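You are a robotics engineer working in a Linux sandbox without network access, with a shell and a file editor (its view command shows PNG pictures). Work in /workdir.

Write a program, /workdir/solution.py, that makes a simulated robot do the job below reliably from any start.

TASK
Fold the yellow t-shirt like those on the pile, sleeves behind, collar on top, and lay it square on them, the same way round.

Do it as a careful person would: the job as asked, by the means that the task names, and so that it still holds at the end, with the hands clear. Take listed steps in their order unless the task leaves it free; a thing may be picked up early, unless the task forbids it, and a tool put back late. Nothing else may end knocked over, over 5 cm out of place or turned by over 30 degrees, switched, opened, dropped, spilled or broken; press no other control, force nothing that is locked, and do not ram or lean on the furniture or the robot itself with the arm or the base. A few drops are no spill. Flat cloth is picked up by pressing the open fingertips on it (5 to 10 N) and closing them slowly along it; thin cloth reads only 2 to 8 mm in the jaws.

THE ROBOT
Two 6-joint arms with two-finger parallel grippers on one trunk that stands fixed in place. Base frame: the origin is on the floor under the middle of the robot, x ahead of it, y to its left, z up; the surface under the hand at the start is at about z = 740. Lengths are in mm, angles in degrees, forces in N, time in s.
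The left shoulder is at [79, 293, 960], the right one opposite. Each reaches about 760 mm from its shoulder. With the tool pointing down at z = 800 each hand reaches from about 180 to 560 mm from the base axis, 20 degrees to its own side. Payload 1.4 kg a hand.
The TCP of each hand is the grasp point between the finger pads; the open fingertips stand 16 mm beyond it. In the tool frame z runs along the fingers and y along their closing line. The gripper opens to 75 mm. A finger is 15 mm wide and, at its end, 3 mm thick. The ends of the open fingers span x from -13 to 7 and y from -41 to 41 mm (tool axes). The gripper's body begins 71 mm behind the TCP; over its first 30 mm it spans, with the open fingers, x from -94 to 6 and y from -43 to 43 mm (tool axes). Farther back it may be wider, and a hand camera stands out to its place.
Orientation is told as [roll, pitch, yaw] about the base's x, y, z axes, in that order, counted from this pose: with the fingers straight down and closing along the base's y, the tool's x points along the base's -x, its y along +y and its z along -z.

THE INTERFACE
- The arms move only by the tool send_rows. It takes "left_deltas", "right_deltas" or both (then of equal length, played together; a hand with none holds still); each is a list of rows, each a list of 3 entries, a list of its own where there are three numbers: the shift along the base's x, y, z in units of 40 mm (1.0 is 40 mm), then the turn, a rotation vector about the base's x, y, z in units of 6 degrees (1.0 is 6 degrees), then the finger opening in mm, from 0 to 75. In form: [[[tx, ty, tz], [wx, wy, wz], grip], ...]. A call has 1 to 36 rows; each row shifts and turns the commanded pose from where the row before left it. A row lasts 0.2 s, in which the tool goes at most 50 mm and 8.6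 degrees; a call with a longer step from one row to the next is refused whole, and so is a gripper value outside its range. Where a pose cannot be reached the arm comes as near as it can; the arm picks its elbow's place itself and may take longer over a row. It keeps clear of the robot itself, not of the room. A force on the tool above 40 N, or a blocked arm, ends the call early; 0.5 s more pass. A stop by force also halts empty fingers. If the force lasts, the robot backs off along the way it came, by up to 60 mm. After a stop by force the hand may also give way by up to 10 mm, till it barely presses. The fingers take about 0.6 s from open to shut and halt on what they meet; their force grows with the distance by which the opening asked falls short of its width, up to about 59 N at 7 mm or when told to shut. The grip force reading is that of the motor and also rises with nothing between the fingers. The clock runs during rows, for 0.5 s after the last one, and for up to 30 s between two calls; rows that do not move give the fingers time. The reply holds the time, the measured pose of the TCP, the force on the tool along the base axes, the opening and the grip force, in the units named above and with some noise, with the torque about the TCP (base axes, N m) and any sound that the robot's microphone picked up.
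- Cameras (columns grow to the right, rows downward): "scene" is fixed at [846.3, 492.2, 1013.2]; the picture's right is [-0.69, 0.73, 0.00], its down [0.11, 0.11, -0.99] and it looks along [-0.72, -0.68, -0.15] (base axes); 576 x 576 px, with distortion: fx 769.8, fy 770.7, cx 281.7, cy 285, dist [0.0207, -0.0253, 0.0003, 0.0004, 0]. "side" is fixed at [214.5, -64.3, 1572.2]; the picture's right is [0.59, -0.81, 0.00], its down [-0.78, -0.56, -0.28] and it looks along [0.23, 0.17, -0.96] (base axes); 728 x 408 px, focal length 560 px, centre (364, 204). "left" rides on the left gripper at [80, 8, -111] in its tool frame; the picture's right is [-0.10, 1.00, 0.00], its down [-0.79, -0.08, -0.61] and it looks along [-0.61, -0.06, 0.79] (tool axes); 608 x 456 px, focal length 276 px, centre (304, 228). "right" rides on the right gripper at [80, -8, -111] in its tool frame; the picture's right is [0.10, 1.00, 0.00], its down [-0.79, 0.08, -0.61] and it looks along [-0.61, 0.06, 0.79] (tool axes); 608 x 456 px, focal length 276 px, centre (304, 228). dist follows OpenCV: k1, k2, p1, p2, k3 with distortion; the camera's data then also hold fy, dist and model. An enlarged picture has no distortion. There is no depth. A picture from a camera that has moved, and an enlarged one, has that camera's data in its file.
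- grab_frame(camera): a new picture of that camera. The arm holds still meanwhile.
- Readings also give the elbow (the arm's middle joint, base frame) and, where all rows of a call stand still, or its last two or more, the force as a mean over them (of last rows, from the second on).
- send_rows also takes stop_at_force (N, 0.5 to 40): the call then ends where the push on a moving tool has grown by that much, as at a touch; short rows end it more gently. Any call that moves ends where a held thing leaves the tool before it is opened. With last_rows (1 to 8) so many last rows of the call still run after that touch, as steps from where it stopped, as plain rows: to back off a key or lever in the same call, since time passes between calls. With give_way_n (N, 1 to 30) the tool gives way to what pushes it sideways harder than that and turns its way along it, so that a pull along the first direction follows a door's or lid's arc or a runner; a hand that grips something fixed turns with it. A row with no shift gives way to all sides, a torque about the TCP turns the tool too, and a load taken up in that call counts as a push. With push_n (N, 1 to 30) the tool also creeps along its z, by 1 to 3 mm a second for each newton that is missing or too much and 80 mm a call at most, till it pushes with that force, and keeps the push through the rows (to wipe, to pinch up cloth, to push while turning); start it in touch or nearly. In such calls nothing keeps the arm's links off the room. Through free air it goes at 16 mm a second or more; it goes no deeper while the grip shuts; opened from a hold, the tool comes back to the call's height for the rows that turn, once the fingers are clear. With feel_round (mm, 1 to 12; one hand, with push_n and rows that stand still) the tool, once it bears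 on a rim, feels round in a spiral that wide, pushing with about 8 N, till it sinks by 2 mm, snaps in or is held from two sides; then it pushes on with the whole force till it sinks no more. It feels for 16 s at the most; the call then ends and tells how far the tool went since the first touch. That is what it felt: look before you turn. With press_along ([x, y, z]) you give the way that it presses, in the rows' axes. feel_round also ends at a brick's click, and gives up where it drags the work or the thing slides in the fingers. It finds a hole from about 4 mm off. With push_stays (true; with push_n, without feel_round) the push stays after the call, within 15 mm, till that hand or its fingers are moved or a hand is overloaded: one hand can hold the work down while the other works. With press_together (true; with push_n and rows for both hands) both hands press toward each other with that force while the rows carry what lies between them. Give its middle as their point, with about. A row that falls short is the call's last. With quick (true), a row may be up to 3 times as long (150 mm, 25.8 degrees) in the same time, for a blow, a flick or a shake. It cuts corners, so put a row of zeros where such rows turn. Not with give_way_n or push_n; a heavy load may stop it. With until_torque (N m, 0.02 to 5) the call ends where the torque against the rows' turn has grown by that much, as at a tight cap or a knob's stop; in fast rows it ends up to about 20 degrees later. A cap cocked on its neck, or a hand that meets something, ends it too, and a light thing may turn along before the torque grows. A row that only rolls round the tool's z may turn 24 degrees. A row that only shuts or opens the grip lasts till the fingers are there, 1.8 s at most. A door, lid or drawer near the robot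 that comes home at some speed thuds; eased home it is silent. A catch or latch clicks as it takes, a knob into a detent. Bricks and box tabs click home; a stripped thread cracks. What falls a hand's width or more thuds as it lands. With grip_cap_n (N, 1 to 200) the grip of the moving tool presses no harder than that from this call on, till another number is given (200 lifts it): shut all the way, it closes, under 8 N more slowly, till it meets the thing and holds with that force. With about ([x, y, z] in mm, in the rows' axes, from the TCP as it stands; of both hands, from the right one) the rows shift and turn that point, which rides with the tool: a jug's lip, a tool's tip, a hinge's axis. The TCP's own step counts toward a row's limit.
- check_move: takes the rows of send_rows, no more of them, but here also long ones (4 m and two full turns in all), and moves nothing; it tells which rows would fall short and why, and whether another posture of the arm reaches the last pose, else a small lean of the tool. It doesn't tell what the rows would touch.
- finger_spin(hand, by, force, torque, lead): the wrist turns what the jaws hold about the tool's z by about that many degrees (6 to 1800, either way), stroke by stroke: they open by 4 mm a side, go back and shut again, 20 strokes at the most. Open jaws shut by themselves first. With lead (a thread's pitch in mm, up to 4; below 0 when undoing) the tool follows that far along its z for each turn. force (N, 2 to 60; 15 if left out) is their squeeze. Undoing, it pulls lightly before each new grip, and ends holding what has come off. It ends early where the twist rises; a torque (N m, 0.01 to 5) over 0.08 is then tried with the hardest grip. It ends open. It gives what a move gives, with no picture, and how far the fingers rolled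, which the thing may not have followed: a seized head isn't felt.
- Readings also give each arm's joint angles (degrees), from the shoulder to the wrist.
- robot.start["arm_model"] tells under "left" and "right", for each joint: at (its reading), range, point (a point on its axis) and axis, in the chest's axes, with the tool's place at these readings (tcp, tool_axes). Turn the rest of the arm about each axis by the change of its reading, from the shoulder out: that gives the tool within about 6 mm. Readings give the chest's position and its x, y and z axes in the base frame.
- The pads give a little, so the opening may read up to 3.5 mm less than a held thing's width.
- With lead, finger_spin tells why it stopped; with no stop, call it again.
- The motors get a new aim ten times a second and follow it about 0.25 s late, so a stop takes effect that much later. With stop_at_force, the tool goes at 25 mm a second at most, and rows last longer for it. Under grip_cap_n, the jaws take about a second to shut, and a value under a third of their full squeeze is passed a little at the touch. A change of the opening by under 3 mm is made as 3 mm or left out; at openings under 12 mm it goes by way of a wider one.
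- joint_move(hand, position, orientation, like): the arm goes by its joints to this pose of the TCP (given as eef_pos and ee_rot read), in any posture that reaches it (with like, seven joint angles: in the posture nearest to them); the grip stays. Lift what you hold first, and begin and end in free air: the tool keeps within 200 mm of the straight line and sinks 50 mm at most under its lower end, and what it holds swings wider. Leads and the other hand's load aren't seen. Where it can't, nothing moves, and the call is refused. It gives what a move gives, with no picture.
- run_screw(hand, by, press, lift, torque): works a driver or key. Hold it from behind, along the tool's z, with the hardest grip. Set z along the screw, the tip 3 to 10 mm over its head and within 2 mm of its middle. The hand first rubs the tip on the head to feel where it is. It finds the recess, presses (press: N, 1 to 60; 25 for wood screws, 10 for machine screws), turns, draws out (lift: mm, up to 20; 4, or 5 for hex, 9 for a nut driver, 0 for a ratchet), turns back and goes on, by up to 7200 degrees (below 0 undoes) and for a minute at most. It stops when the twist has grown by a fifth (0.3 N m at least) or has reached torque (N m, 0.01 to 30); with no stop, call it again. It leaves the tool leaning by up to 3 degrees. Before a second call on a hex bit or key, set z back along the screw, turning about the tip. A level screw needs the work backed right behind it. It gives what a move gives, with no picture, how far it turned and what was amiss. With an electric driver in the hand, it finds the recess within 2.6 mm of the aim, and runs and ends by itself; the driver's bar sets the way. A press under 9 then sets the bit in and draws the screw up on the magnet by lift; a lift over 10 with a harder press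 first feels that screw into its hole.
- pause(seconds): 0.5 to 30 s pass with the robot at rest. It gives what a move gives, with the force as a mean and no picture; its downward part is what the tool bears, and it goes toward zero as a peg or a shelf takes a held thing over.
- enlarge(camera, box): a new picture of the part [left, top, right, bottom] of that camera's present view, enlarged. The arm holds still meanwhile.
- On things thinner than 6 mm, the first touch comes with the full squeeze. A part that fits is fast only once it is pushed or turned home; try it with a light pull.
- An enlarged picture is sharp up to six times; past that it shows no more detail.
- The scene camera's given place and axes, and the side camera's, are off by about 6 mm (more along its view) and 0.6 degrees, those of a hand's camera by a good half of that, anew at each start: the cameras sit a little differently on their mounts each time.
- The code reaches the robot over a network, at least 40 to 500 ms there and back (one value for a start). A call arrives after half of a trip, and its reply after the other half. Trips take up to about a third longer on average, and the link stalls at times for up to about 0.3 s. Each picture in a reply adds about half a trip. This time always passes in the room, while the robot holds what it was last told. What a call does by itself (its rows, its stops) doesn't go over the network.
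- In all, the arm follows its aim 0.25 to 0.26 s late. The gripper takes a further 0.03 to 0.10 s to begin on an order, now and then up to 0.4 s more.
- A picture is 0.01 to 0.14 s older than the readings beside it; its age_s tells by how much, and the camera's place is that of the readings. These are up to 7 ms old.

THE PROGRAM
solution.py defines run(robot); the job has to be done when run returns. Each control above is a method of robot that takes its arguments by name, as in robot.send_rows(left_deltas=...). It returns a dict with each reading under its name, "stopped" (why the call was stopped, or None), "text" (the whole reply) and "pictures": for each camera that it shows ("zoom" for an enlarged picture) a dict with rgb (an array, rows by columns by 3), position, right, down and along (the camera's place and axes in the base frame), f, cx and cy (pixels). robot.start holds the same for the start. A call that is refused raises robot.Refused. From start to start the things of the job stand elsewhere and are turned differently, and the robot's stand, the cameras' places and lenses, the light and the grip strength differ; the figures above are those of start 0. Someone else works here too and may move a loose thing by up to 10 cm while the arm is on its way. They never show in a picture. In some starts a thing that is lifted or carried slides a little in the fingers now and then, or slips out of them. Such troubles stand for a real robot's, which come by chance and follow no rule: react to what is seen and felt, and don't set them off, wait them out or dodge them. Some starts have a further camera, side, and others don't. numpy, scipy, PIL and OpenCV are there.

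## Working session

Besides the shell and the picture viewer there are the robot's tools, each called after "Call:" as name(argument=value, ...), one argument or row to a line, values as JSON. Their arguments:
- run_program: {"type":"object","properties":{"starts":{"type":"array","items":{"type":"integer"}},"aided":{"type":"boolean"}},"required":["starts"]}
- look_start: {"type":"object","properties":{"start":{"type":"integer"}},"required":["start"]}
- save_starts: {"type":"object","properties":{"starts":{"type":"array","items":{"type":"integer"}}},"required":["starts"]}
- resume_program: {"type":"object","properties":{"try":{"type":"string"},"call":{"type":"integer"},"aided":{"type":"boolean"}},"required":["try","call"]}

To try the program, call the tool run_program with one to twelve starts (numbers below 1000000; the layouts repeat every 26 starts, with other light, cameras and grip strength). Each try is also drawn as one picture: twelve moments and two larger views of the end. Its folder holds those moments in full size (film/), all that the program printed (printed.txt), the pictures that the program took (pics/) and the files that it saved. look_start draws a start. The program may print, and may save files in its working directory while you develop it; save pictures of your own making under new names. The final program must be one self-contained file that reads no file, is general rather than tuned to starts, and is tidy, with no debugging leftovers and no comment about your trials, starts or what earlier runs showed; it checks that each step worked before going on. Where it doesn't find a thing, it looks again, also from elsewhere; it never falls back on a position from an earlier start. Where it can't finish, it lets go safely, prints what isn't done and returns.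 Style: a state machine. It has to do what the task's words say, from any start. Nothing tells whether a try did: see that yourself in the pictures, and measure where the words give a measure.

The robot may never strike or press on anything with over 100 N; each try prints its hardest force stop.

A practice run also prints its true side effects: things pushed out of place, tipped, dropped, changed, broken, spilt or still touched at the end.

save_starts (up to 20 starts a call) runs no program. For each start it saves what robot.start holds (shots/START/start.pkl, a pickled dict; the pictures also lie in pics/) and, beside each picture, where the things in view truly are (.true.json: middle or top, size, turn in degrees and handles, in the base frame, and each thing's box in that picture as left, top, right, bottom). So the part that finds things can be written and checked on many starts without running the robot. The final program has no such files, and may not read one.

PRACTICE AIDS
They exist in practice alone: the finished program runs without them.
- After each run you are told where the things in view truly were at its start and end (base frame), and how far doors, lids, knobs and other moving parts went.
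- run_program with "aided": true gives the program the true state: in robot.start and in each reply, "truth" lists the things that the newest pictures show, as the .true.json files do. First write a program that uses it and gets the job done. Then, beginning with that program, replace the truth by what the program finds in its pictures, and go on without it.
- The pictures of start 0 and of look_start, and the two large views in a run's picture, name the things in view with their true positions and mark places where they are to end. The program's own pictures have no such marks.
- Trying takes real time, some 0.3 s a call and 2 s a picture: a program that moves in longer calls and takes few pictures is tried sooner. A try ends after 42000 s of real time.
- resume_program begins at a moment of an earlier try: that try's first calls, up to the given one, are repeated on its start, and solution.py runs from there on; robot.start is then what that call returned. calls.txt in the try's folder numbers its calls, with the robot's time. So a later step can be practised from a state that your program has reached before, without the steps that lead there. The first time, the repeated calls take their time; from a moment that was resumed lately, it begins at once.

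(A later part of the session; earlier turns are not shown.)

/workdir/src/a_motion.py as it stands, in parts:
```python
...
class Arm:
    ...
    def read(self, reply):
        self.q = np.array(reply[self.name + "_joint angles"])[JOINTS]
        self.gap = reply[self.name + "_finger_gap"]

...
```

View /workdir/dev/v.jpg

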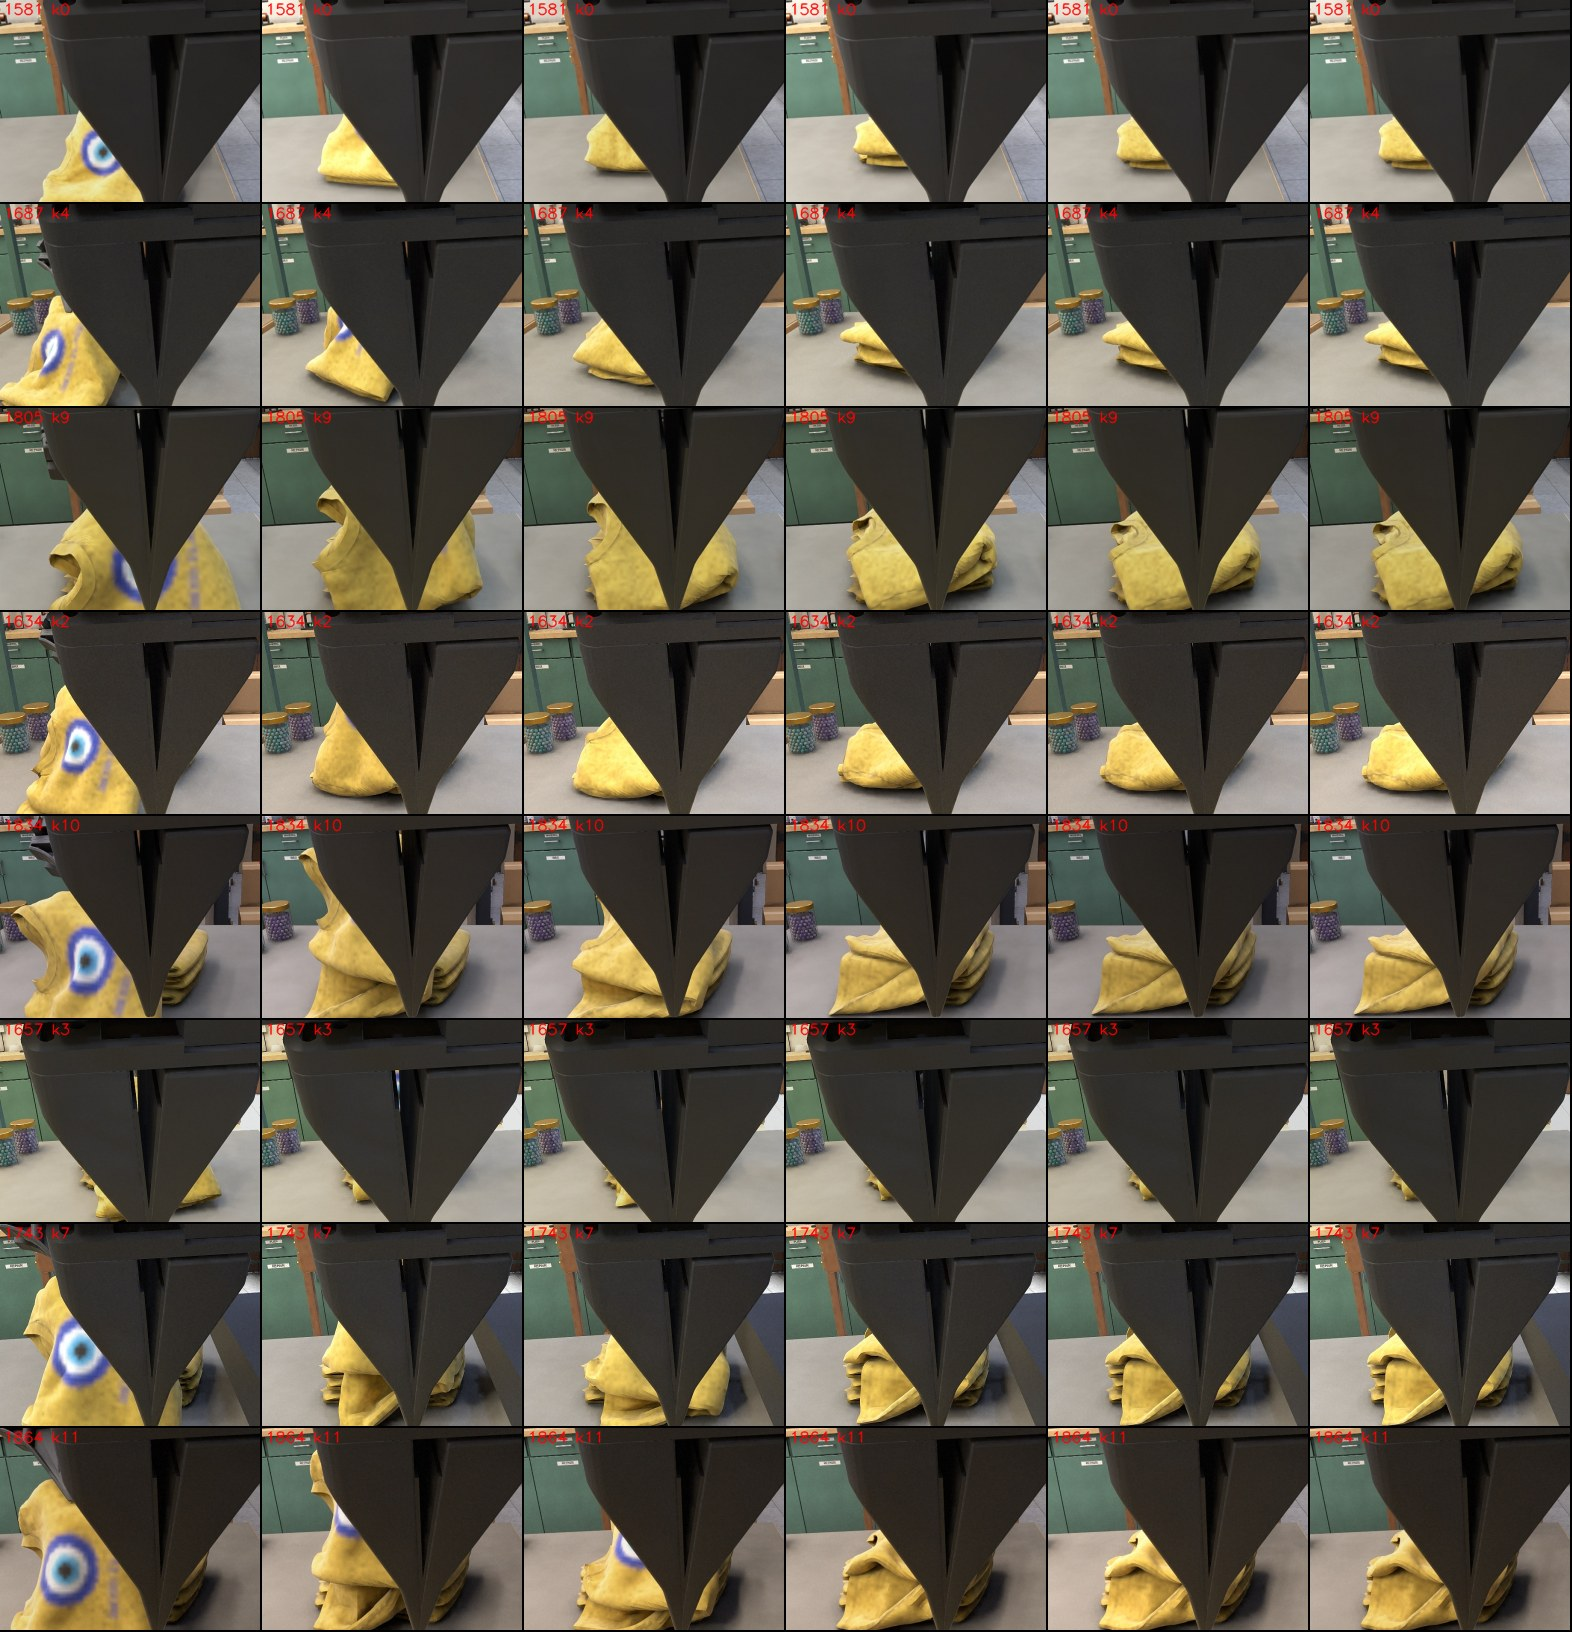

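```bash
cd /workdir && rm -rf runs/00* runs/01* runs/02[0-2]* ; for s in 1581 1657 1687 1706 1740 1743 1774 1834; do echo == $s press $(head -1 runs/024_start$s/out.txt | sed "s/.*'press': \([0-9.]*\).*/\1/"); awk '/^STATE lay_on/{c++} c==1' runs/024_start$s/out.txt | grep '^  #' | grep ' r \[' | awk '{a[NR]=$0} / g[0-9]\.[0-9] /&&NR>3&&!d{d=1; for(i=NR-2;i<=NR;i++)print a[i]}' | cut -c1-110; done; grep -B6 'passed its limit' runs/024_start1706/out.txt | grep '^  #' | cut -c1-120; ls runs/023_start965/*.pkl | tr '\n' ' ' | sed 's/runs.023_start965.//g'; du -sh runs
```

```text
== 1581 press 1.5
  #225 send_ t=243.2 r [422.0 -366.5 775.6] [44.1 4.6 -2.1] g55.0 F[-4.4 2.6 3.5]  
  #226 send_ t=245.2 r [427.0 -347.0 774.4] [41.7 3.1 -2.7] g55.0 F[2.9 -7.0 3.7]  
  #227 send_ t=246.9 r [420.6 -329.8 776.7] [43.9 5.2 -2.1] g5.5 F[1.5 -1.1 -2.1]  
== 1657 press 1.5
  #200 send_ t=230.2 r [440.4 -403.9 779.8] [49.5 -21.4 1.5] g54.2 F[-1.5 2.1 3.4]  
  #201 send_ t=232.2 r [428.8 -383.4 775.9] [47.7 -22.7 1.8] g54.6 F[2.2 -6.5 2.8]  
  #202 send_ t=239.4 r [419.1 -368.6 780.0] [50.2 -19.3 1.3] g8.2 F[0.9 -1.7 -0.7]  
== 1687 press 0.7
  #228 send_ t=373.0 r [568.8 -330.8 787.6] [45.7 -1.0 -29.5] g55.2 F[-4.5 3.5 1.9]  
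  #229 send_ t=375.4 r [585.8 -299.6 789.6] [46.2 -0.4 -29.5] g55.2 F[-5.5 1.1 0.9]  
  #230 send_ t=377.6 r [584.6 -299.4 790.8] [46.0 0.1 -29.7] g3.4 F[-0.1 -0.4 -1.0]  
== 1706 press 3
  #217 send_ t=262.8 r [493.0 -238.4 784.6] [44.5 -1.1 -28.6] g54.9 F[2.7 0.7 0.2]  
  #218 send_ t=264.8 r [498.8 -213.8 775.0] [41.5 1.2 -29.2] g55.1 F[-4.1 0.0 2.4]  
  #219 send_ t=266.7 r [507.5 -211.3 788.5] [43.4 0.4 -29.4] g3.4 F[0.3 -0.3 -2.7]  
== 1740 press 1.5
  #269 send_ t=393.7 r [493.3 -183.6 791.5] [45.7 3.6 -7.7] g54.9 F[3.9 1.3 2.0]  
  #270 send_ t=396.0 r [496.5 -154.7 788.7] [44.2 2.8 -7.2] g55.3 F[1.0 -1.0 -0.7]  
  #271 send_ t=398.1 r [492.8 -154.3 790.3] [44.0 4.5 -7.6] g3.8 F[-0.5 -1.2 -0.4]  
== 1743 press 0.7
  #201 send_ t=253.5 r [337.4 -195.6 770.5] [45.4 -3.5 -1.0] g54.9 F[-3.2 -0.4 5.8]  
  #202 send_ t=255.6 r [346.7 -169.9 771.1] [43.0 -4.9 -1.8] g55.2 F[1.1 -9.2 11.5]  
  #203 send_ t=257.5 r [338.1 -162.0 770.1] [44.9 -3.0 -1.1] g8.4 F[2.4 -0.1 -1.8]  
== 1774 press 3
  #202 send_ t=319.6 r [308.9 -114.8 790.9] [46.2 -0.1 1.2] g54.8 F[-1.0 1.7 0.0]  
  #203 send_ t=321.9 r [304.1 -86.0 781.6] [44.3 0.5 0.5] g55.0 F[0.1 -0.6 1.6]  
  #204 send_ t=325.6 r [304.3 -83.8 792.1] [44.9 1.6 0.4] g3.6 F[0.1 0.0 -2.6]  
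== 1834 press 0.7
  #220 send_ t=270.4 r [508.7 -188.6 794.8] [47.8 -6.7 -10.7] g54.6 F[2.2 -0.4 2.1]  
  #221 send_ t=272.4 r [509.9 -157.8 795.1] [46.9 -4.4 -11.3] g54.9 F[-3.8 -0.3 1.5]  
  #222 send_ t=274.3 r [510.2 -157.2 797.4] [46.9 -3.8 -11.6] g3.0 F[1.0 -0.8 -1.4]  
  #296 send_ t=353.8 r [489.5 -237.0 793.0] [43.9 -0.5 -29.8] g55.3 F[-3.4 1.1 0.1]  
  #297 send_ t=354.8 r [485.9 -233.2 793.2] [43.5 1.0 -30.0] g55.3 F[-2.2 0.3 0.8]  
  #298 send_ t=357.3 r [488.3 -235.8 768.1] [43.9 -0.1 -29.5] g55.3 F[-1.2 1.1 0.5]  
  #299 send_ t=358.1 r [487.9 -236.5 766.2] [43.3 -0.2 -29.7] g55.3 F[-0.5 0.6 2.9]  
  #300 send_ t=359.0 r [488.1 -235.1 766.1] [43.3 -0.1 -29.6] g55.1 F[-0.4 -0.4 3.2]  
  #301 send_ t=361.1 r [502.6 -224.6 765.0] [41.9 0.5 -31.9] g55.3 F[-5.8 -4.0 7.6]  
  #302 send_ t=362.1 r [504.4 -216.3 762.3] [42.3 0.0 -31.2] g45.7 F[0.6 -0.2 0.9] stopped in row 2 (right hand): the fo
st_000_find_shirt.pkl st_020_find_pile.pkl st_036_centre_shirt.pkl st_045_check_flat.pkl st_053_centre_shirt.pkl st_053_fold_side.pkl st_079_check_side.pkl st_112_check_side.pkl st_120_draw_in.pkl st_129_check_strip.pkl st_137_fold_collar.pkl st_153_check_package.pkl st_167_line_up.pkl st_177_check_package.pkl st_189_check_pile.pkl st_189_line_up.pkl st_201_lay_on.pkl st_214_inspect.pkl st_234_inspect.pkl st_254_inspect.pkl st_266_finish.pkl v_02_find_pile.pkl v_07_check_package.pkl v_08_check_package.pkl v_09_check_pile.pkl v_10_inspect.pkl v_11_inspect.pkl v_12_inspect.pkl 509M	runs
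```

```bash
cd /workdir && echo 1634; grep -v '^TRUTH' runs/024_start1634/out.txt | grep -B12 -m1 '^TROUBLE' | cut -c1-230; grep FIT runs/024_start1634/out.txt | tr '\n' ';'; echo; echo 1740; grep -E '^(FIT|STATE|TROUBLE|PILE)' runs/024_start1740/out.txt | head -36 | cut -c1-60 | tr '\n' ';'; echo; echo 1581;  grep -v '^TRUTH' runs/024_start1581/out.txt | grep -B7 -m1 '^TROUBLE' | cut -c1-250; echo 1774; grep '^TRUTH' runs/024_start1774/out.txt | sed "s/{.*'pile'//" | tr '\n' ';'; for s in 1595 1774 1864 1805; do echo; echo $s; grep -E '^(FIT|PILE)' runs/024_start$s/out.txt | cut -c1-40| head -14 | tr '\n' ';'; done
```

```text
1634
  #76 send_ t=112.9 l [294.5 57.6 835.2] [-41.8 13.1 8.2] g23.9 F[2.0 -1.1 -1.1] r [521.1 -23.2 842.7] [-1.6 -28.1 32.0] g24.3 F[5.2 3.0 -0.1]  
STATE check_side call 76 t 113
  #78 send_ t=117.8 l [390.6 156.2 949.8] [-7.0 -17.1 -85.8] g0.0 F[-1.1 -1.7 -2.0] r [398.8 -90.5 954.1] [-2.9 -17.8 93.3] g0.0 F[3.3 2.2 1.4]  
  #82 send_ t=120.9 l [459.9 160.2 945.6] [-4.6 -17.7 -86.8] g0.0 F[-3.2 1.0 -1.6] r [474.2 -89.4 958.0] [-4.8 -18.5 93.8] g0.0 F[-3.9 -1.4 -1.7]  
FIT [262.8 10.7] -1.6 share 0.61
STATE fold_side call 84 t 121
  #86 send_ t=127.1 l [375.5 329.1 921.1] [-2.2 6.1 0.5] g0.0 F[5.0 0.8 0.4] r [259.0 183.2 832.9] [-1.8 -13.6 48.7] g0.0 F[-2.0 -5.7 0.0]  
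FIT [258.2 18.2] -1.9 share 0.34
  #88 send_ t=129.4 r [257.2 191.7 793.0] [-2.3 -13.0 47.6] g33.1 F[0.1 -1.0 0.5]  
  #89 send_ t=130.8 r [255.7 187.3 785.5] [-2.6 -12.1 47.8] g33.1 F[2.7 5.2 -0.5]  
  #90 send_ t=132.3 r [255.8 186.5 792.0] [-2.6 -12.4 48.0] g33.1 F[2.7 6.8 -0.8]  
  #91 send_ t=134.9 r [254.8 188.8 767.9] [-2.4 -12.7 48.1] g33.1 F[-1.8 -6.1 4.8]  ["row 8 (row 8: the arm would meet the robot's body; short by 7.0 mm and 1.0 degrees)"]
TROUBLE fold_side Trouble("right hand out of reach, approached as far as the arm can: row 8 (row 8: the arm would meet the robot's body; short by 7.0 mm and 1.0 degrees)")
FIT [199.2 31.2] 0.9 share 1.00;FIT [273.2 24.3] -0.9 share 0.95;FIT [279.2 13.2] -0.7 share 0.29;FIT [260.2 26.1] -2.4 share 0.19;FIT [262.8 10.7] -1.6 share 0.61;FIT [258.2 18.2] -1.9 share 0.34;FIT [261.2 11.3] -1.7 share 0.56;FIT [257.1 19.3] -2.1 share 0.36;FIT [261.0 11.5] -1.5 share 0.56;FIT [256.4 19.4] -2.1 share 0.34;FIT [249.3 16.7] -1.3 share 0.20;FIT [251.8 12.1] -0.8 share 0.21;
1740
STATE find_shirt call 0 t 0;FIT [278.3 85.7] 6.6 share 1.00;STATE find_pile call 20 t 19;PILE [483.8 -344.6] -10.3 L 216 W 182 neck 4 like 2.0 797.74;STATE centre_shirt call 36 t 43;STATE check_flat call 46 t 60;FIT [280.7 9.9] 9.0 share 0.77;STATE centre_shirt call 54 t 67;STATE fold_side call 54 t 67;FIT [283.5 4.7] 9.1 share 0.29;FIT [280.7 9.9] 9.0 share 0.00;TROUBLE fold_side Trouble('the shirt is no longer where it w;STATE check_side call 69 t 96;FIT [278.6 3.9] 9.5 share 0.76;STATE fold_side call 77 t 103;FIT [283.1 4.2] 8.7 share 0.24;FIT [281.5 11.7] 8.8 share 0.00;TROUBLE fold_side Trouble('the shirt is no longer where it w;STATE check_side call 94 t 133;FIT [278.8 3.9] 9.5 share 0.75;STATE fold_side call 102 t 140;FIT [282.9 4.1] 8.7 share 0.24;FIT [282.0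 12.0] 8.7 share 0.10;STATE check_side call 123 t 180;FIT [277.9 6.2] 9.1 share 0.48;STATE fold_side call 131 t 188;FIT [277.8 10.9] 8.7 share 0.26;FIT [271.5 9.0] 7.4 share 0.20;STATE check_side call 153 t 228;FIT [270.0 -1.3] 11.6 share 0.20;STATE draw_in call 161 t 236;STATE check_strip call 171 t 252;STATE fold_collar call 179 t 257;STATE check_package call 192 t 282;STATE line_up call 206 t 299;STATE check_package call 214 t 317;
1581
  #150 send_ t=152.8 l [648.2 69.8 751.4] [-1.4 -41.1 -43.2] g33.1 F[0.8 -0.3 6.7] r [640.1 -68.2 750.1] [4.8 -40.4 40.6] g33.1 F[-1.9 -0.7 9.5]  
  #151 send_ t=153.6 l [648.4 69.8 751.0] [-1.4 -40.9 -43.1] g33.1 F[-6.7 1.9 8.0] r [640.9 -70.0 750.8] [4.8 -40.3 40.3] g33.1 F[-7.5 -1.7 8.0]  
  #152 send_ t=155.7 l [641.6 59.8 752.2] [-0.9 -41.9 -43.2] g2.0 F[5.3 -0.9 5.7] r [636.2 -58.4 750.9] [4.5 -41.6 40.4] g2.7 F[6.5 0.1 6.0]  
PINCH [('left', 2.0), ('right', 2.7)]
  #153 check right hand would fall short: row 30, 31 (row 30: the arm would meet the other arm; short by 4.0 mm and 0.0 degrees; another posture of the arm reaches the last pose)
  #155 send_ t=161.2 l [249.6 65.4 778.5] [2.0 -23.9 -80.7] g2.0 F[0.8 0.8 0.3] r [247.8 -69.1 777.4] [0.2 -24.1 78.5] g2.7 F[0.2 -0.3 2.5]  
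  #156 send_ t=163.4 l [212.0 70.5 775.5] [2.3 -21.6 -80.8] g23.8 F[2.6 1.4 0.4] r [212.4 -74.4 775.2] [0.0 -21.7 79.1] g24.2 F[2.5 -2.2 -3.5]  ['row 8 (row 8: the arm would meet the other arm; short by 3.0 mm and 0.0 degrees)']
TROUBLE fold_collar Trouble('right hand out of reach, approached as far as the arm can: row 8 (row 8: the arm would meet the other arm; short by 3.0 mm and 0.0 degrees)')
1774
TRUTH 01_find_shirt : [[319.0, -292.0, 792.0], -79.0]};TRUTH 02_find_pile : [[319.0, -292.0, 792.0], -79.0]};TRUTH 03_check_flat : [[319.0, -292.0, 792.0], -79.0]};TRUTH 04_check_side : [[319.0, -292.0, 792.0], -79.0]};TRUTH 05_check_side : [[319.0, -292.0, 792.0], -79.0]};TRUTH 06_check_strip : [[319.0, -292.0, 792.0], -79.0]};TRUTH 07_check_package : [[319.0, -292.0, 792.0], -79.0]};TRUTH 08_check_package : [[319.0, -292.0, 792.0], -79.0]};TRUTH 09_check_pile : [[319.0, -292.0, 792.0], -79.0]};TRUTH 10_check_package : [[313.0, -273.0, 792.0], -87.0]};TRUTH 11_check_pile : [[313.0, -273.0, 792.0], -87.0]};TRUTH trace : [[299.0, -246.0, 792.0], -96.0]};TRUTH trace : [[299.0, -246.0, 792.0], -96.0]};TRUTH trace : [[299.0, -246.0, 792.0], -96.0]};TRUTH trace : [[299.0, -246.0, 792.0], -96.0]};TRUTH trace : [[299.0, -246.0, 792.0], -96.0]};TRUTH trace : [[299.0, -246.0, 792.0], -96.0]};TRUTH 12_inspect : [[299.0, -246.0, 792.0], -96.0]};TRUTH 13_inspect : [[299.0, -246.0, 792.0], -96.0]};TRUTH 14_inspect : [[299.0, -246.0, 792.0], -96.0]};
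1595
FIT [239.8 11.5] 20.9 share 1.00;PILE [430.3 -341.5] -15.7 L 214 W 178 ne;FIT [274.6 6.0] 9.0 share 0.80;FIT [273.0 3.9] 8.9 share 0.34;FIT [269.4 3.8] 9.2 share 0.15;FIT [268.6 -4.1] 9.0 share 0.53;FIT [263.4 4.5] 9.0 share 0.29;FIT [257.8 6.7] 6.9 share 0.19;FIT [257.0 -7.6] 10.3 share 0.21;
1774
FIT [257.8 41.4] 15.0 share 1.00;PILE [318.6 -299.3] 10.1 L 215 W 182 nec;FIT [279.5 9.6] 8.0 share 0.88;FIT [280.2 7.0] 8.1 share 0.31;FIT [273.4 8.6] 7.6 share 0.20;FIT [272.4 -2.4] 8.6 share 0.59;FIT [270.2 3.7] 8.2 share 0.42;FIT [267.6 2.1] 7.2 share 0.19;FIT [266.7 -2.9] 9.5 share 0.22;PILE [318.6 -298.5] 10.1 L 214 W 178 nec;PILE [314.5 -290.6] 6.0 L 216 W 198 neck;
1864
FIT [297.6 95.0] 3.5 share 1.00;PILE [428.3 -302.2] -16.3 L 209 W 174 ne;FIT [279.6 16.5] 8.2 share 0.91;FIT [283.1 11.3] 8.7 share 0.27;FIT [274.2 20.7] 7.8 share 0.18;FIT [279.4 -3.9] 10.7 share 0.56;FIT [278.0 -6.4] 10.8 share 0.40;FIT [275.6 -5.6] 9.4 share 0.20;FIT [272.0 -1.2] 11.1 share 0.19;PILE [428.8 -304.4] -16.5 L 212 W 178 ne;
1805
FIT [241.7 194.6] -17.4 share 1.00;PILE [394.7 -366.2] 10.6 L 212 W 182 nec;FIT [268.6 15.1] 2.3 share 0.94;FIT [276.5 10.7] 2.8 share 0.30;FIT [266.1 17.2] 1.8 share 0.18;FIT [264.6 -1.1] 4.3 share 0.59;FIT [257.6 -3.0] 3.9 share 0.28;FIT [259.1 0.4] 3.6 share 0.20;FIT [254.9 4.5] 5.0 share 0.19;PILE [395.3 -366.8] 10.2 L 214 W 180 nec;
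```

```bash
cd /workdir && python3 - <<'E'
import glob,ast,numpy as np
for d in sorted(glob.glob('runs/02[34]_*')):
    L=open(d+'/out.txt').read().split('\n')
    i=[k for k,l in enumerate(L) if l.startswith('STATE fold_collar')]
    if not i: continue
    S=L[i[-1]:]; p=[k for k,l in enumerate(S) if l.startswith('PINCH')]
    if not p: continue
    n=sum('send_' in l for l in S[:p[0]]); S=S[p[0]:]
    ch=0
    for l in S[1:]:
        if 'send_' in l: end=l; break
        ch+=' check ' in l
    pk=[l for l in S if l.startswith('PACKAGE')][0]; t=[l for l in S if l.startswith('TRUTH') and 'package' in l][0]; t=ast.literal_eval(t[t.index('{'):])
    import re
    v=re.findall(r'\[([^\]]*)\]',end)
    print(d[5:8],d.split('start')[1].rjust(4),'n',n,S[0][6:].replace("'",'').replace('left, ','').replace('right, ',''),'chk',ch,'end',v[0],'|',v[3],pk[pk.index('L'):],'hem',np.array(t['c'])[:2,0],'neck',t['neck'],'top',t['top'])
E
```

```text
023 1021 n 6 [(3.1), (2.8)] chk 2 end 266.1 50.8 785.7 | 258.6 -59.6 782.3 L 228 W 182 neck 12 like 0.4 hem [271 263] neck [217.0, -11.0, 742.0] top 782.0
023 1078 n 7 [(3.0), (2.5)] chk 2 end 263.3 78.8 780.4 | 256.7 -38.8 787.0 L 221 W 176 neck -1 like 2.6 hem [246 250] neck [216.0, 14.0, 742.0] top 778.0
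023 1108 n 7 [(3.0), (2.5)] chk 2 end 253.7 65.8 778.2 | 258.9 -67.3 779.8 L 202 W 178 neck -5 like 1.6 hem [237 237] neck [209.0, -1.0, 709.0] top 783.0
023 1137 n 7 [(3.6), (2.0)] chk 4 end 242.8 38.5 782.8 | 246.2 -74.0 773.4 L 223 W 178 neck 13 like 0.3 hem [265 262] neck [217.0, -8.0, 742.0] top 775.0
023 1219 n 7 [(2.7), (3.1)] chk 2 end 261.3 74.1 778.1 | 254.5 -49.7 785.5 L 228 W 182 neck -3 like 2.4 hem [241 254] neck [204.0, 7.0, 742.0] top 781.0
023 1246 n 7 [(2.8), (2.4)] chk 4 end 248.4 40.4 783.7 | 262.8 -79.2 784.6 L 238 W 196 neck -1 like 0.4 hem [244 235] neck [188.0, -16.0, 742.0] top 775.0
023  938 n 7 [(3.0), (2.3)] chk 1 end 265.6 55.4 792.1 | 266.4 -55.6 785.1 L 230 W 194 neck -15 like 1.3 hem [258 260] neck [212.0, 12.0, 742.0] top 779.0
023  965 n 7 [(3.1), (2.4)] chk 2 end 258.5 55.0 776.3 | 259.8 -58.7 782.9 L 221 W 174 neck -5 like 3.1 hem [246 241] neck [218.0, -7.0, 742.0] top 775.0
023  994 n 7 [(2.8), (2.2)] chk 2 end 255.2 60.6 777.6 | 269.8 -57.5 787.5 L 227 W 188 neck 12 like 0.9 hem [264 255] neck [215.0, -18.0, 742.0] top 780.0
024 1581 n 7 [(2.0), (2.7)] chk 1 end 249.6 65.4 778.5 | 247.8 -69.1 777.4 L 208 W 194 neck 1 like 2.1 hem [247 245] neck [219.0, -8.0, 718.0] top 779.0
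024 1634 n 7 [(2.1), (3.2)] chk 1 end 258.6 85.7 781.7 | 259.1 -32.3 783.0 L 211 W 196 neck 26 like -2.3 hem [234 238] neck [215.0, 12.0, 742.0] top 790.0
024 1657 n 7 [(2.7), (3.5)] chk 1 end 253.0 39.2 784.3 | 256.1 -77.1 780.0 L 227 W 196 neck -3 like 0.8 hem [255 268] neck [215.0, -16.0, 742.0] top 781.0
024 1687 n 7 [(2.4), (2.4)] chk 1 end 253.0 66.5 777.7 | 255.9 -57.9 785.6 L 238 W 194 neck 5 like 1.7 hem [265 256] neck [197.0, -11.0, 742.0] top 775.0
024 1706 n 6 [(3.1), (2.7)] chk 1 end 251.3 66.6 776.8 | 260.2 -65.9 785.7 L 211 W 190 neck 15 like 1.6 hem [229 232] neck [205.0, -6.0, 719.0] top 773.0
024 1740 n 7 [(2.1), (1.8)] chk 2 end 246.5 38.8 780.9 | 265.4 -92.0 790.1 L 210 W 208 neck -20 like -1.8 hem [258 247] neck [235.0, -26.0, 749.0] top 782.0
024 1743 n 7 [(2.9), (3.4)] chk 1 end 257.7 75.5 777.9 | 264.7 -37.7 785.0 L 234 W 204 neck 2 like 0.1 hem [266 262] neck [208.0, 10.0, 742.0] top 775.0
024 1774 n 7 [(2.5), (2.1)] chk 1 end 256.3 68.0 779.5 | 268.2 -52.7 786.4 L 226 W 208 neck 3 like 0.1 hem [262 248] neck [220.0, -8.0, 742.0] top 782.0
024 1805 n 7 [(3.0), (2.9)] chk 1 end 248.8 54.0 783.4 | 262.3 -66.4 779.4 L 223 W 184 neck 8 like 0.2 hem [260 266] neck [216.0, -13.0, 742.0] top 778.0
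024 1834 n 7 [(2.5), (1.9)] chk 0 end 275.1 57.6 785.6 | 273.2 -36.1 791.8 L 216 W 200 neck -11 like -0.2 hem [262 275] neck [245.0, 11.0, 742.0] top 779.0
024 1864 n 8 [(2.6), (3.0)] chk 2 end 260.3 40.4 775.3 | 280.0 -67.1 783.2 L 214 W 186 neck 22 like -1.6 hem [258 263] neck [232.0, -33.0, 750.0] top 776.0
```

```bash
cd /workdir && ls && ls src dev runs && wc -l src/* && cat dev/build.sh
```

```text
__pycache__
dev
pics
runs
shots
solution.py
src
start0
dev:
__pycache__
build.sh
camfit.py
dbg.py
dry.py
dry_old.py
e1.py
e10.py
e11.py
e2.py
e3.py
e4.py
e5.py
e6.py
e7.py
e8.py
e9.py
fric.py
gf.pkl
globfit.py
hook.py
kin.py
lib.py
m_right.jpg
m_scene.jpg
m_side.jpg
mont.py
piles.pkl
relief.py
sheet.py
show.py
src_old
src_old2
src_old3
stiff.py
survey.py
t3.py
t4.py
t5.py
t6.py
t_cal.py
t_mask.py
t_pile.py
t_pile2.py
t_reach.py
t_stereo.py
tpl.py
tplfit.py
v.jpg
v0.py
v1.py
v2.jpg
v2.py
x_parts.py
x_resume.py
x_slide.py

runs:
023_start1021
023_start1049
023_start1078
023_start1108
023_start1137
023_start1165
023_start1192
023_start1219
023_start1246
023_start938
023_start965
023_start994
024_start1581
024_start1595
024_start1634
024_start1657
024_start1687
024_start1706
024_start1740
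024_start1743
024_start1774
024_start1805
024_start1834
024_start1864

src:
a_motion.py
b_vision.py
c_skills.py
d_job.py
  392 src/a_motion.py
  323 src/b_vision.py
  327 src/c_skills.py
  237 src/d_job.py
 1279 total
#!/bin/bash
# usage: build.sh [variant files]  -> /workdir/solution.py ; without arguments the clean program
cd /workdir
if [ $# -gt 0 ]; then cat src/[a-y]_*.py dev/hook.py "$@" > ${TARGET:-solution.py}; else cat src/[a-y]_*.py > ${TARGET:-solution.py}; fi
python3 -m py_compile ${TARGET:-solution.py}
```

```bash
cd /workdir && cat src/a_motion.py
```

```text
"""Fold a t-shirt that lies face down and lay it square on the pile beside it."""
from collections import Counter

import cv2
import numpy as np
from scipy.spatial.transform import Rotation

TABLE = 740.0                                   # height of the work surface
UP = np.array([0.0, 0.0, 1.0])
TOOL_DOWN = np.diag([-1.0, 1.0, -1.0])
TIP = np.array([-3.0, 0.0, 16.0])               # between the fingertips, tool axes
JOINTS = [0, 1, 3, 4, 5, 6]                     # the readings that are real joints
STICTION = np.array([0.35, 1.1, 1.0, 1.1, 0.4, 0.7])     # degrees a joint trails its aim
SOFTNESS = np.array([0.72, 0.72, 0.72, 5.7, 5.7, 5.7])   # degrees per N m
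CAMERA = np.array([83.0, 0.0, -127.0])          # a hand's camera from the fingertips, tool axes


class Trouble(Exception):
    """A step could not be carried out as planned."""


# ---------------------------------------------------------------- geometry

def turn(axis, degrees):
    """Rotation matrix about a unit axis."""
    x, y, z = axis
    c, s = np.cos(np.radians(degrees)), np.sin(np.radians(degrees))
    k = 1 - c
    return np.array([[c + x * x * k, x * y * k - z * s, x * z * k + y * s],
                     [y * x * k + z * s, c + y * y * k, y * z * k - x * s],
                     [z * x * k - y * s, z * y * k + x * s, c + z * z * k]])


def rotvec(matrix):
    return Rotation.from_matrix(matrix).as_rotvec(degrees=True)


def from_rotvec(vector):
    angle = np.linalg.norm(vector)
    return turn(vector / angle, angle) if angle > 1e-9 else np.eye(3)


def attitude(roll=0.0, pitch=0.0, yaw=0.0):
    """Tool axes for the robot's own roll, pitch and yaw."""
    return turn(UP, yaw) @ turn((0, 1, 0), pitch) @ turn((1, 0, 0), roll) @ TOOL_DOWN


def heading(degrees):
    return np.array([np.cos(np.radians(degrees)), np.sin(np.radians(degrees)), 0.0])


def bearing(vector):
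    return float(np.degrees(np.arctan2(vector[1], vector[0])))


def wrap(degrees):
    return (degrees + 180.0) % 360.0 - 180.0


def ease(count):
    """Fractions of a motion that starts and ends softly, without the leading zero."""
    t = np.arange(1, count + 1) / count
    return 0.4 * t + 0.6 * (3 - 2 * t) * t * t


class Frame:
    """A place on the table: u runs along the heading, v to its left."""

    def __init__(self, x, y, angle):
        self.origin = np.array([x, y, 0.0])
        self.angle = float(angle)
        self.u, self.v = heading(angle), heading(angle + 90)

    def point(self, u, v, z=TABLE):
        return self.origin + np.multiply.outer(u, self.u) + np.multiply.outer(v, self.v) + z * UP

    def local(self, points):
        offset = np.asarray(points)[..., :2] - self.origin[:2]
        return np.stack([offset @ self.u[:2], offset @ self.v[:2]], -1)


class Pose:
    """Fingertip place, tool axes, finger opening and downward press of one hand."""

    def __init__(self, tip, axes, grip, press=0.0):
        self.tip, self.axes, self.grip, self.press = np.array(tip, float), axes, grip, press

    def but(self, shift=0.0, **changes):
        fields = dict(tip=self.tip + shift, axes=self.axes, grip=self.grip, press=self.press)
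        return Pose(**{**fields, **changes})

    def toward(self, other, t):
        axes = from_rotvec(t * rotvec(other.axes @ self.axes.T)) @ self.axes
        return Pose(self.tip + t * (other.tip - self.tip), axes,
                    self.grip + t * (other.grip - self.grip),
                    self.press + t * (other.press - self.press))


# ---------------------------------------------------------------- the arms

class Arm:
    """Kinematics, calibration and command state of one arm."""

    def __init__(self, name, start):
        model, chest = start["arm_model"][name], np.array(start["chest position"])
        self.name, self.side = name, 1 if name == "left" else -1
        self.zero = np.array(model["at"])[JOINTS]
        self.limits = np.array(model["range"])[JOINTS]
        self.points = np.array(model["point"])[JOINTS] + chest
        axes = np.array(model["axis"])[JOINTS]
        self.axes = axes / np.linalg.norm(axes, axis=1)[:, None]
        self.tcp = np.array(model["tcp"]) + chest
        self.tool = Rotation.from_matrix(np.array(model["tool_axes"]).T).as_matrix()
        self.errors = np.zeros(15)      # joint zeros, camera turn and shift, base shift
        self.read(start)
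        self.aim = self.q.copy()        # the joint angles that the robot is commanded to
        self.trim = np.zeros(6)
        self.goal = self.pose()

    def read(self, reply):
        self.q = np.array(reply[self.name + "_joint angles"])[JOINTS]
        self.gap = reply[self.name + "_finger_gap"]

    def holds(self):
        """Whether there is cloth between the jaws."""
        return self.goal.grip == 0 and 0.6 < self.gap < 25

    def chain(self, q):
        """TCP, tool axes, and every joint's point and axis at these joint angles."""
        rot, shift, points, axes = np.eye(3), np.zeros(3), [], []
        for point, axis, angle in zip(self.points, self.axes, q - self.zero):
            points.append(rot @ point + shift)
            axes.append(rot @ axis)
            step = turn(axis, angle)
            shift = shift + rot @ (point - step @ point)
            rot = rot @ step
        return rot @ self.tcp + shift, rot @ self.tool, np.array(points), np.array(axes)

    def true_chain(self, q, errors=None):
        errors = self.errors if errors is None else errors
        tcp, tool, points, axes = self.chain(q + errors[:6])
        return tcp + errors[12:], tool, points + errors[12:], axes

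    def pose(self, q=None):
        tcp, tool, _, _ = self.true_chain(self.q if q is None else q)
        return Pose(tcp + tool @ TIP, tool, self.gap)

    def solve(self, pose, seed=None, margin=3.5):
        """Joint readings that put the hand at the pose, or None."""
        q = np.array(self.q if seed is None else seed)
        target = pose.tip - pose.axes @ TIP
        low, high = self.limits[:, 0] + margin, self.limits[:, 1] - margin
        low[2] = 20 + margin                    # the elbow is never stretched straight
        for _ in range(40):
            tcp, tool, points, axes = self.true_chain(q)
            miss = np.r_[target - tcp, 200 * np.radians(rotvec(pose.axes @ tool.T))]
            if np.linalg.norm(miss) < 0.3:
                return q
            jacobian = np.c_[np.cross(axes, tcp - points), 200 * axes].T
            step = np.degrees(jacobian.T @ np.linalg.solve(jacobian @ jacobian.T + 100 * np.eye(6), miss))
            moved = np.clip(q + step * min(1.0, 25 / np.abs(step).max()), low, high)
            if np.abs(moved - q).max() < 0.01:
                break
            q = moved
        return None

    def leans(self, tips, yaws, least=0.0):
        """For a path of tips, tool axes that lean about the closing line no more than reach demands."""
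        pitches, q = [least], self.zero
        for tip, yaw in zip(tips, np.broadcast_to(yaws, len(tips))):
            tip = tip + 15 * heading(bearing(tip - self.points[0]))       # reach to spare
            for pitch in np.arange(max(least, pitches[-1] - 4), 62, 2):
                found = self.solve(Pose(tip, attitude(0, -pitch, yaw), 0), q, margin=5)
                if found is not None:
                    break
            else:
                raise Trouble(f"the {self.name} hand does not reach {np.round(tip)}")
            q = found
            pitches.append(pitch)
        steps = np.abs(np.subtract.outer(np.arange(len(tips)), np.arange(len(tips))))
        pitches = (np.array(pitches[1:]) - 3.0 * steps).max(1)
        return [attitude(0, -pitch, yaw) for pitch, yaw in zip(pitches, np.broadcast_to(yaws, len(tips)))]

    def within_reach(self, path, seed=None):
        """The path with the tool tipped away from the shoulder, or toward it, as far as reach demands."""
        def tipped(pose, degrees):
            return pose.but(axes=turn(heading(bearing(pose.tip - self.points[0]) + 90), -degrees) @ pose.axes)
        needs, q = [], self.q if seed is None else seed
        for pose in path:
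            last = needs[-1] if needs else 0
            for degrees in sorted(range(-40, 70, 2), key=lambda d: abs(d - np.sign(last) * max(abs(last) - 4, 0))):
                found = self.solve(tipped(pose, degrees), q, margin=5)
                if found is not None:
                    break
            else:
                raise Trouble(f"the {self.name} hand does not reach {np.round(pose.tip)}")
            q = found
            needs.append(degrees)
        slope = 2.5 * np.abs(np.subtract.outer(np.arange(len(path)), np.arange(len(path))))
        needs = np.maximum(needs - slope, 0).max(1) + np.minimum(needs + slope, 0).min(1)
        return [tipped(pose, degrees) for pose, degrees in zip(path, needs)]

    def aims(self, poses):
        """Joint commands for the poses, with a lead for friction and for the press."""
        q, commands = self.q, []
        drag = np.clip((self.aim - self.q) / STICTION, -1, 1)
        for pose in poses:
            ahead = self.solve(pose, q, margin=1)
            if ahead is None:
                raise Trouble(f"the {self.name} hand does not reach {np.round(pose.tip)}")
            drag = np.clip(drag + (ahead - q) / 0.25, -1, 1)
            q = ahead
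            _, _, points, axes = self.true_chain(q)
            torque = np.cross(axes, pose.tip - points) @ (-pose.press * UP) / 1000
            command = q + STICTION * drag + SOFTNESS * torque + self.trim
            commands.append(np.clip(command, self.limits[:, 0] + 1.5, self.limits[:, 1] - 1.5))
        return commands

    def rows(self, commands, grips):
        """Rows for send_rows, and for each the share that it uses of the longest step allowed."""
        tcp, tool, _, _ = self.chain(self.aim)
        rows, shares = [], []
        for command, grip in zip(commands, grips):
            next_tcp, next_tool, _, _ = self.chain(command)
            shift, spin = next_tcp - tcp, rotvec(next_tool @ tool.T)
            rows.append([(shift / 40).tolist(), (spin / 6).tolist(), float(np.clip(grip, 0, 75))])
            shares.append(max(np.linalg.norm(shift) / 48, np.linalg.norm(spin) / 8.3))
            tcp, tool = next_tcp, next_tool
        return rows, shares


class Rig:
    """Moves both arms along poses given in true coordinates."""

    def __init__(self, robot):
        self.robot = robot
        self.left, self.right = Arm("left", robot.start), Arm("right", robot.start)
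        self.arms = (self.left, self.right)

    def other(self, arm):
        return self.right if arm is self.left else self.left

    def take(self, reply):
        for arm in self.arms:
            arm.read(reply)

    def plan(self, paths):
        """Rows for paths played together; a step that is too long is split."""
        count = max(len(path) for path in paths.values())
        paths = {arm: path + [path[-1]] * (count - len(path)) for arm, path in paths.items()}
        aims = {arm: arm.aims(path) for arm, path in paths.items()}
        shares = [arm.rows(aims[arm], [0] * count)[1] for arm in paths]
        parts = np.ceil(np.max(shares, 0) * 1.02 + 1e-6).astype(int)
        plans = {}
        for arm, path in paths.items():
            commands, grips = [], []
            for before, after, pose, n in zip([arm.aim] + aims[arm], aims[arm], path, parts):
                commands += [before + (after - before) * k / n for k in range(1, n + 1)]
                grips += [pose.grip] * n
            plans[arm] = commands, arm.rows(commands, grips)[0]
        return plans

    def follow(self, paths, **options):
        """Play one list of poses per arm. Raises Trouble where the robot stops or falls short."""
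        plans = self.plan(paths)
        count = len(next(iter(plans.values()))[0])
        for first in range(0, count, 36):
            last = min(first + 36, count)
            deltas = {arm.name + "_deltas": rows[first:last] for arm, (_, rows) in plans.items()}
            reply = self.robot.send_rows(**deltas, **options)
            self.take(reply)
            short = [f"{key}: {reply[key]}" for key in reply if "out of reach" in key]
            if reply["stopped"] or short:
                for arm in paths:
                    arm.aim, arm.trim = arm.q.copy(), np.zeros(6)
                    arm.goal = arm.pose().but(grip=paths[arm][0].grip)
                raise Trouble(str(reply["stopped"] or short[0]))
            for arm, (commands, _) in plans.items():
                arm.aim = commands[last - 1]
        for arm, path in paths.items():
            arm.goal = path[-1]

    def carry(self, paths):
        """Follow paths on which the tools may tip as reach demands."""
        self.follow({arm: arm.within_reach(path) for arm, path in paths.items()})

    def allows(self, paths):
        """Whether the arms can follow the paths, clear of the robot and of each other."""
        stride = -(-max(len(path) for path in paths.values()) // 35)
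        thinned = {arm: path[stride - 1::stride] + path[-1:] for arm, path in paths.items()}
        try:
            deltas = {arm.name + "_deltas": arm.rows(arm.aims(path), [pose.grip for pose in path])[0]
                      for arm, path in thinned.items()}
        except Trouble:
            return False
        return "every row is in reach" in self.robot.check_move(**deltas)["text"]

    @staticmethod
    def line(legs, speed=30.0, spin=6.0):
        """Straight paths of equal length, for {arm: (from, to)}; speeds are per row."""
        count = 1
        for start, end in legs.values():
            count = max(count, np.linalg.norm(end.tip - start.tip) / speed,
                        np.linalg.norm(rotvec(end.axes @ start.axes.T)) / spin)
        return {arm: [start.toward(end, t).but(grip=end.grip) for t in ease(int(np.ceil(count)))]
                for arm, (start, end) in legs.items()}

    def route(self, *stations, speed=30.0, spin=6.0):
        """Paths through stations, each a dict of poses by arm."""
        at = {arm: arm.goal for station in stations for arm in station}
        paths = {arm: [] for arm in at}
        for station in stations:
            legs = {arm: (at[arm], station.get(arm, at[arm])) for arm in at}
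            for arm, part in self.line(legs, speed, spin).items():
                paths[arm] += part
            at.update(station)
        return paths

    def go(self, *stations, speed=30.0, spin=6.0):
        self.follow(self.route(*stations, speed=speed, spin=spin))

    def sweep(self, station):
        """Paths to a station through free air, straight in the joints."""
        legs, count = {}, 1
        for arm, pose in station.items():
            start, end = arm.solve(arm.goal, margin=0), arm.solve(pose, arm.zero)
            if end is None:
                raise Trouble(f"the {arm.name} hand does not reach {np.round(pose.tip)}")
            legs[arm] = arm.q if start is None else start, end
            count = max(count, np.linalg.norm(pose.tip - arm.goal.tip) / 36,
                        np.linalg.norm(rotvec(pose.axes @ arm.goal.axes.T)) / 6.3)
        paths = {}
        for arm, (start, end) in legs.items():
            floor = min(arm.goal.tip[2], station[arm].tip[2])
            poses = [arm.pose(start + t * (end - start)) for t in ease(int(count) + 1)]
            paths[arm] = [pose.but(max(floor - pose.tip[2], 0) * UP, grip=station[arm].grip) for pose in poses]
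        return paths

    def tries(self, station):
        """Move to the station if there is a clear way; tells whether there was."""
        for way in (self.sweep, self.route):
            paths = way(station)
            if self.allows(paths):
                self.follow(paths)
                return True
        return False

    def travel(self, station):
        """Bring empty hands to a station: together, or one by one with the other out of the way."""
        station = {arm: arm.within_reach([pose], arm.zero)[0] for arm, pose in station.items()}
        if self.tries(station):
            return
        waiting = [arm for arm in self.arms if not arm.holds()]
        for lift in (0, 0, 40):
            for arm in waiting if lift else ():
                self.tries({arm: arm.within_reach([arm.goal.but(lift * UP)])[0]})
            waiting = [arm for arm in waiting if not self.tries({arm: self.rest(arm)})]
        for arm, pose in station.items():
            if not self.tries({arm: pose}):
                raise Trouble(f"the {arm.name} hand finds no clear way to {np.round(pose.tip)}")

    @staticmethod
    def rest(arm):
        return Pose((340, arm.side * 250, 945), attitude(), 0)

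    def withdraw(self):
        """From any state: open the jaws, lift the hands and bring the arms to rest by their joints."""
        for arm in self.arms:
            lift = np.clip(TABLE + 150 - arm.pose().tip[2], 0, 120)
            rows = [[[0, 0, share * lift / 40], [0, 0, 0], 30] for share in (0, 0.1, 0.2, 0.2, 0.25, 0.25)]
            self.take(self.robot.send_rows(**{arm.name + "_deltas": rows}))
        for arm in self.arms:
            pose = self.rest(arm)
            q = arm.solve(pose, arm.zero)
            tcp, tool, _, _ = arm.chain(q)
            angles = Rotation.from_matrix(tool @ TOOL_DOWN.T).as_euler("xyz", degrees=True)
            self.take(self.robot.joint_move(hand=arm.name, position=tcp.tolist(), orientation=angles.tolist(),
                                            like=np.insert(q, 2, 0).tolist()))
            arm.aim, arm.goal = q, pose.but(grip=30)

    def settle(self, arms, tolerance=2.0, tries=2):
        """Take out what friction has left between the hands and their goals."""
        for attempt in range(tries):
            off = [arm for arm in arms if np.linalg.norm(arm.pose().tip - arm.goal.tip) > tolerance]
            if not off:
                break
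            for arm in off:
                if attempt:
                    arm.trim = np.clip(arm.trim + 0.8 * (arm.solve(arm.goal) - arm.q), -1.5, 1.5)
            self.follow({arm: [arm.goal] * 2 for arm in off})
        for arm in arms:
            arm.trim = np.zeros(6)
```

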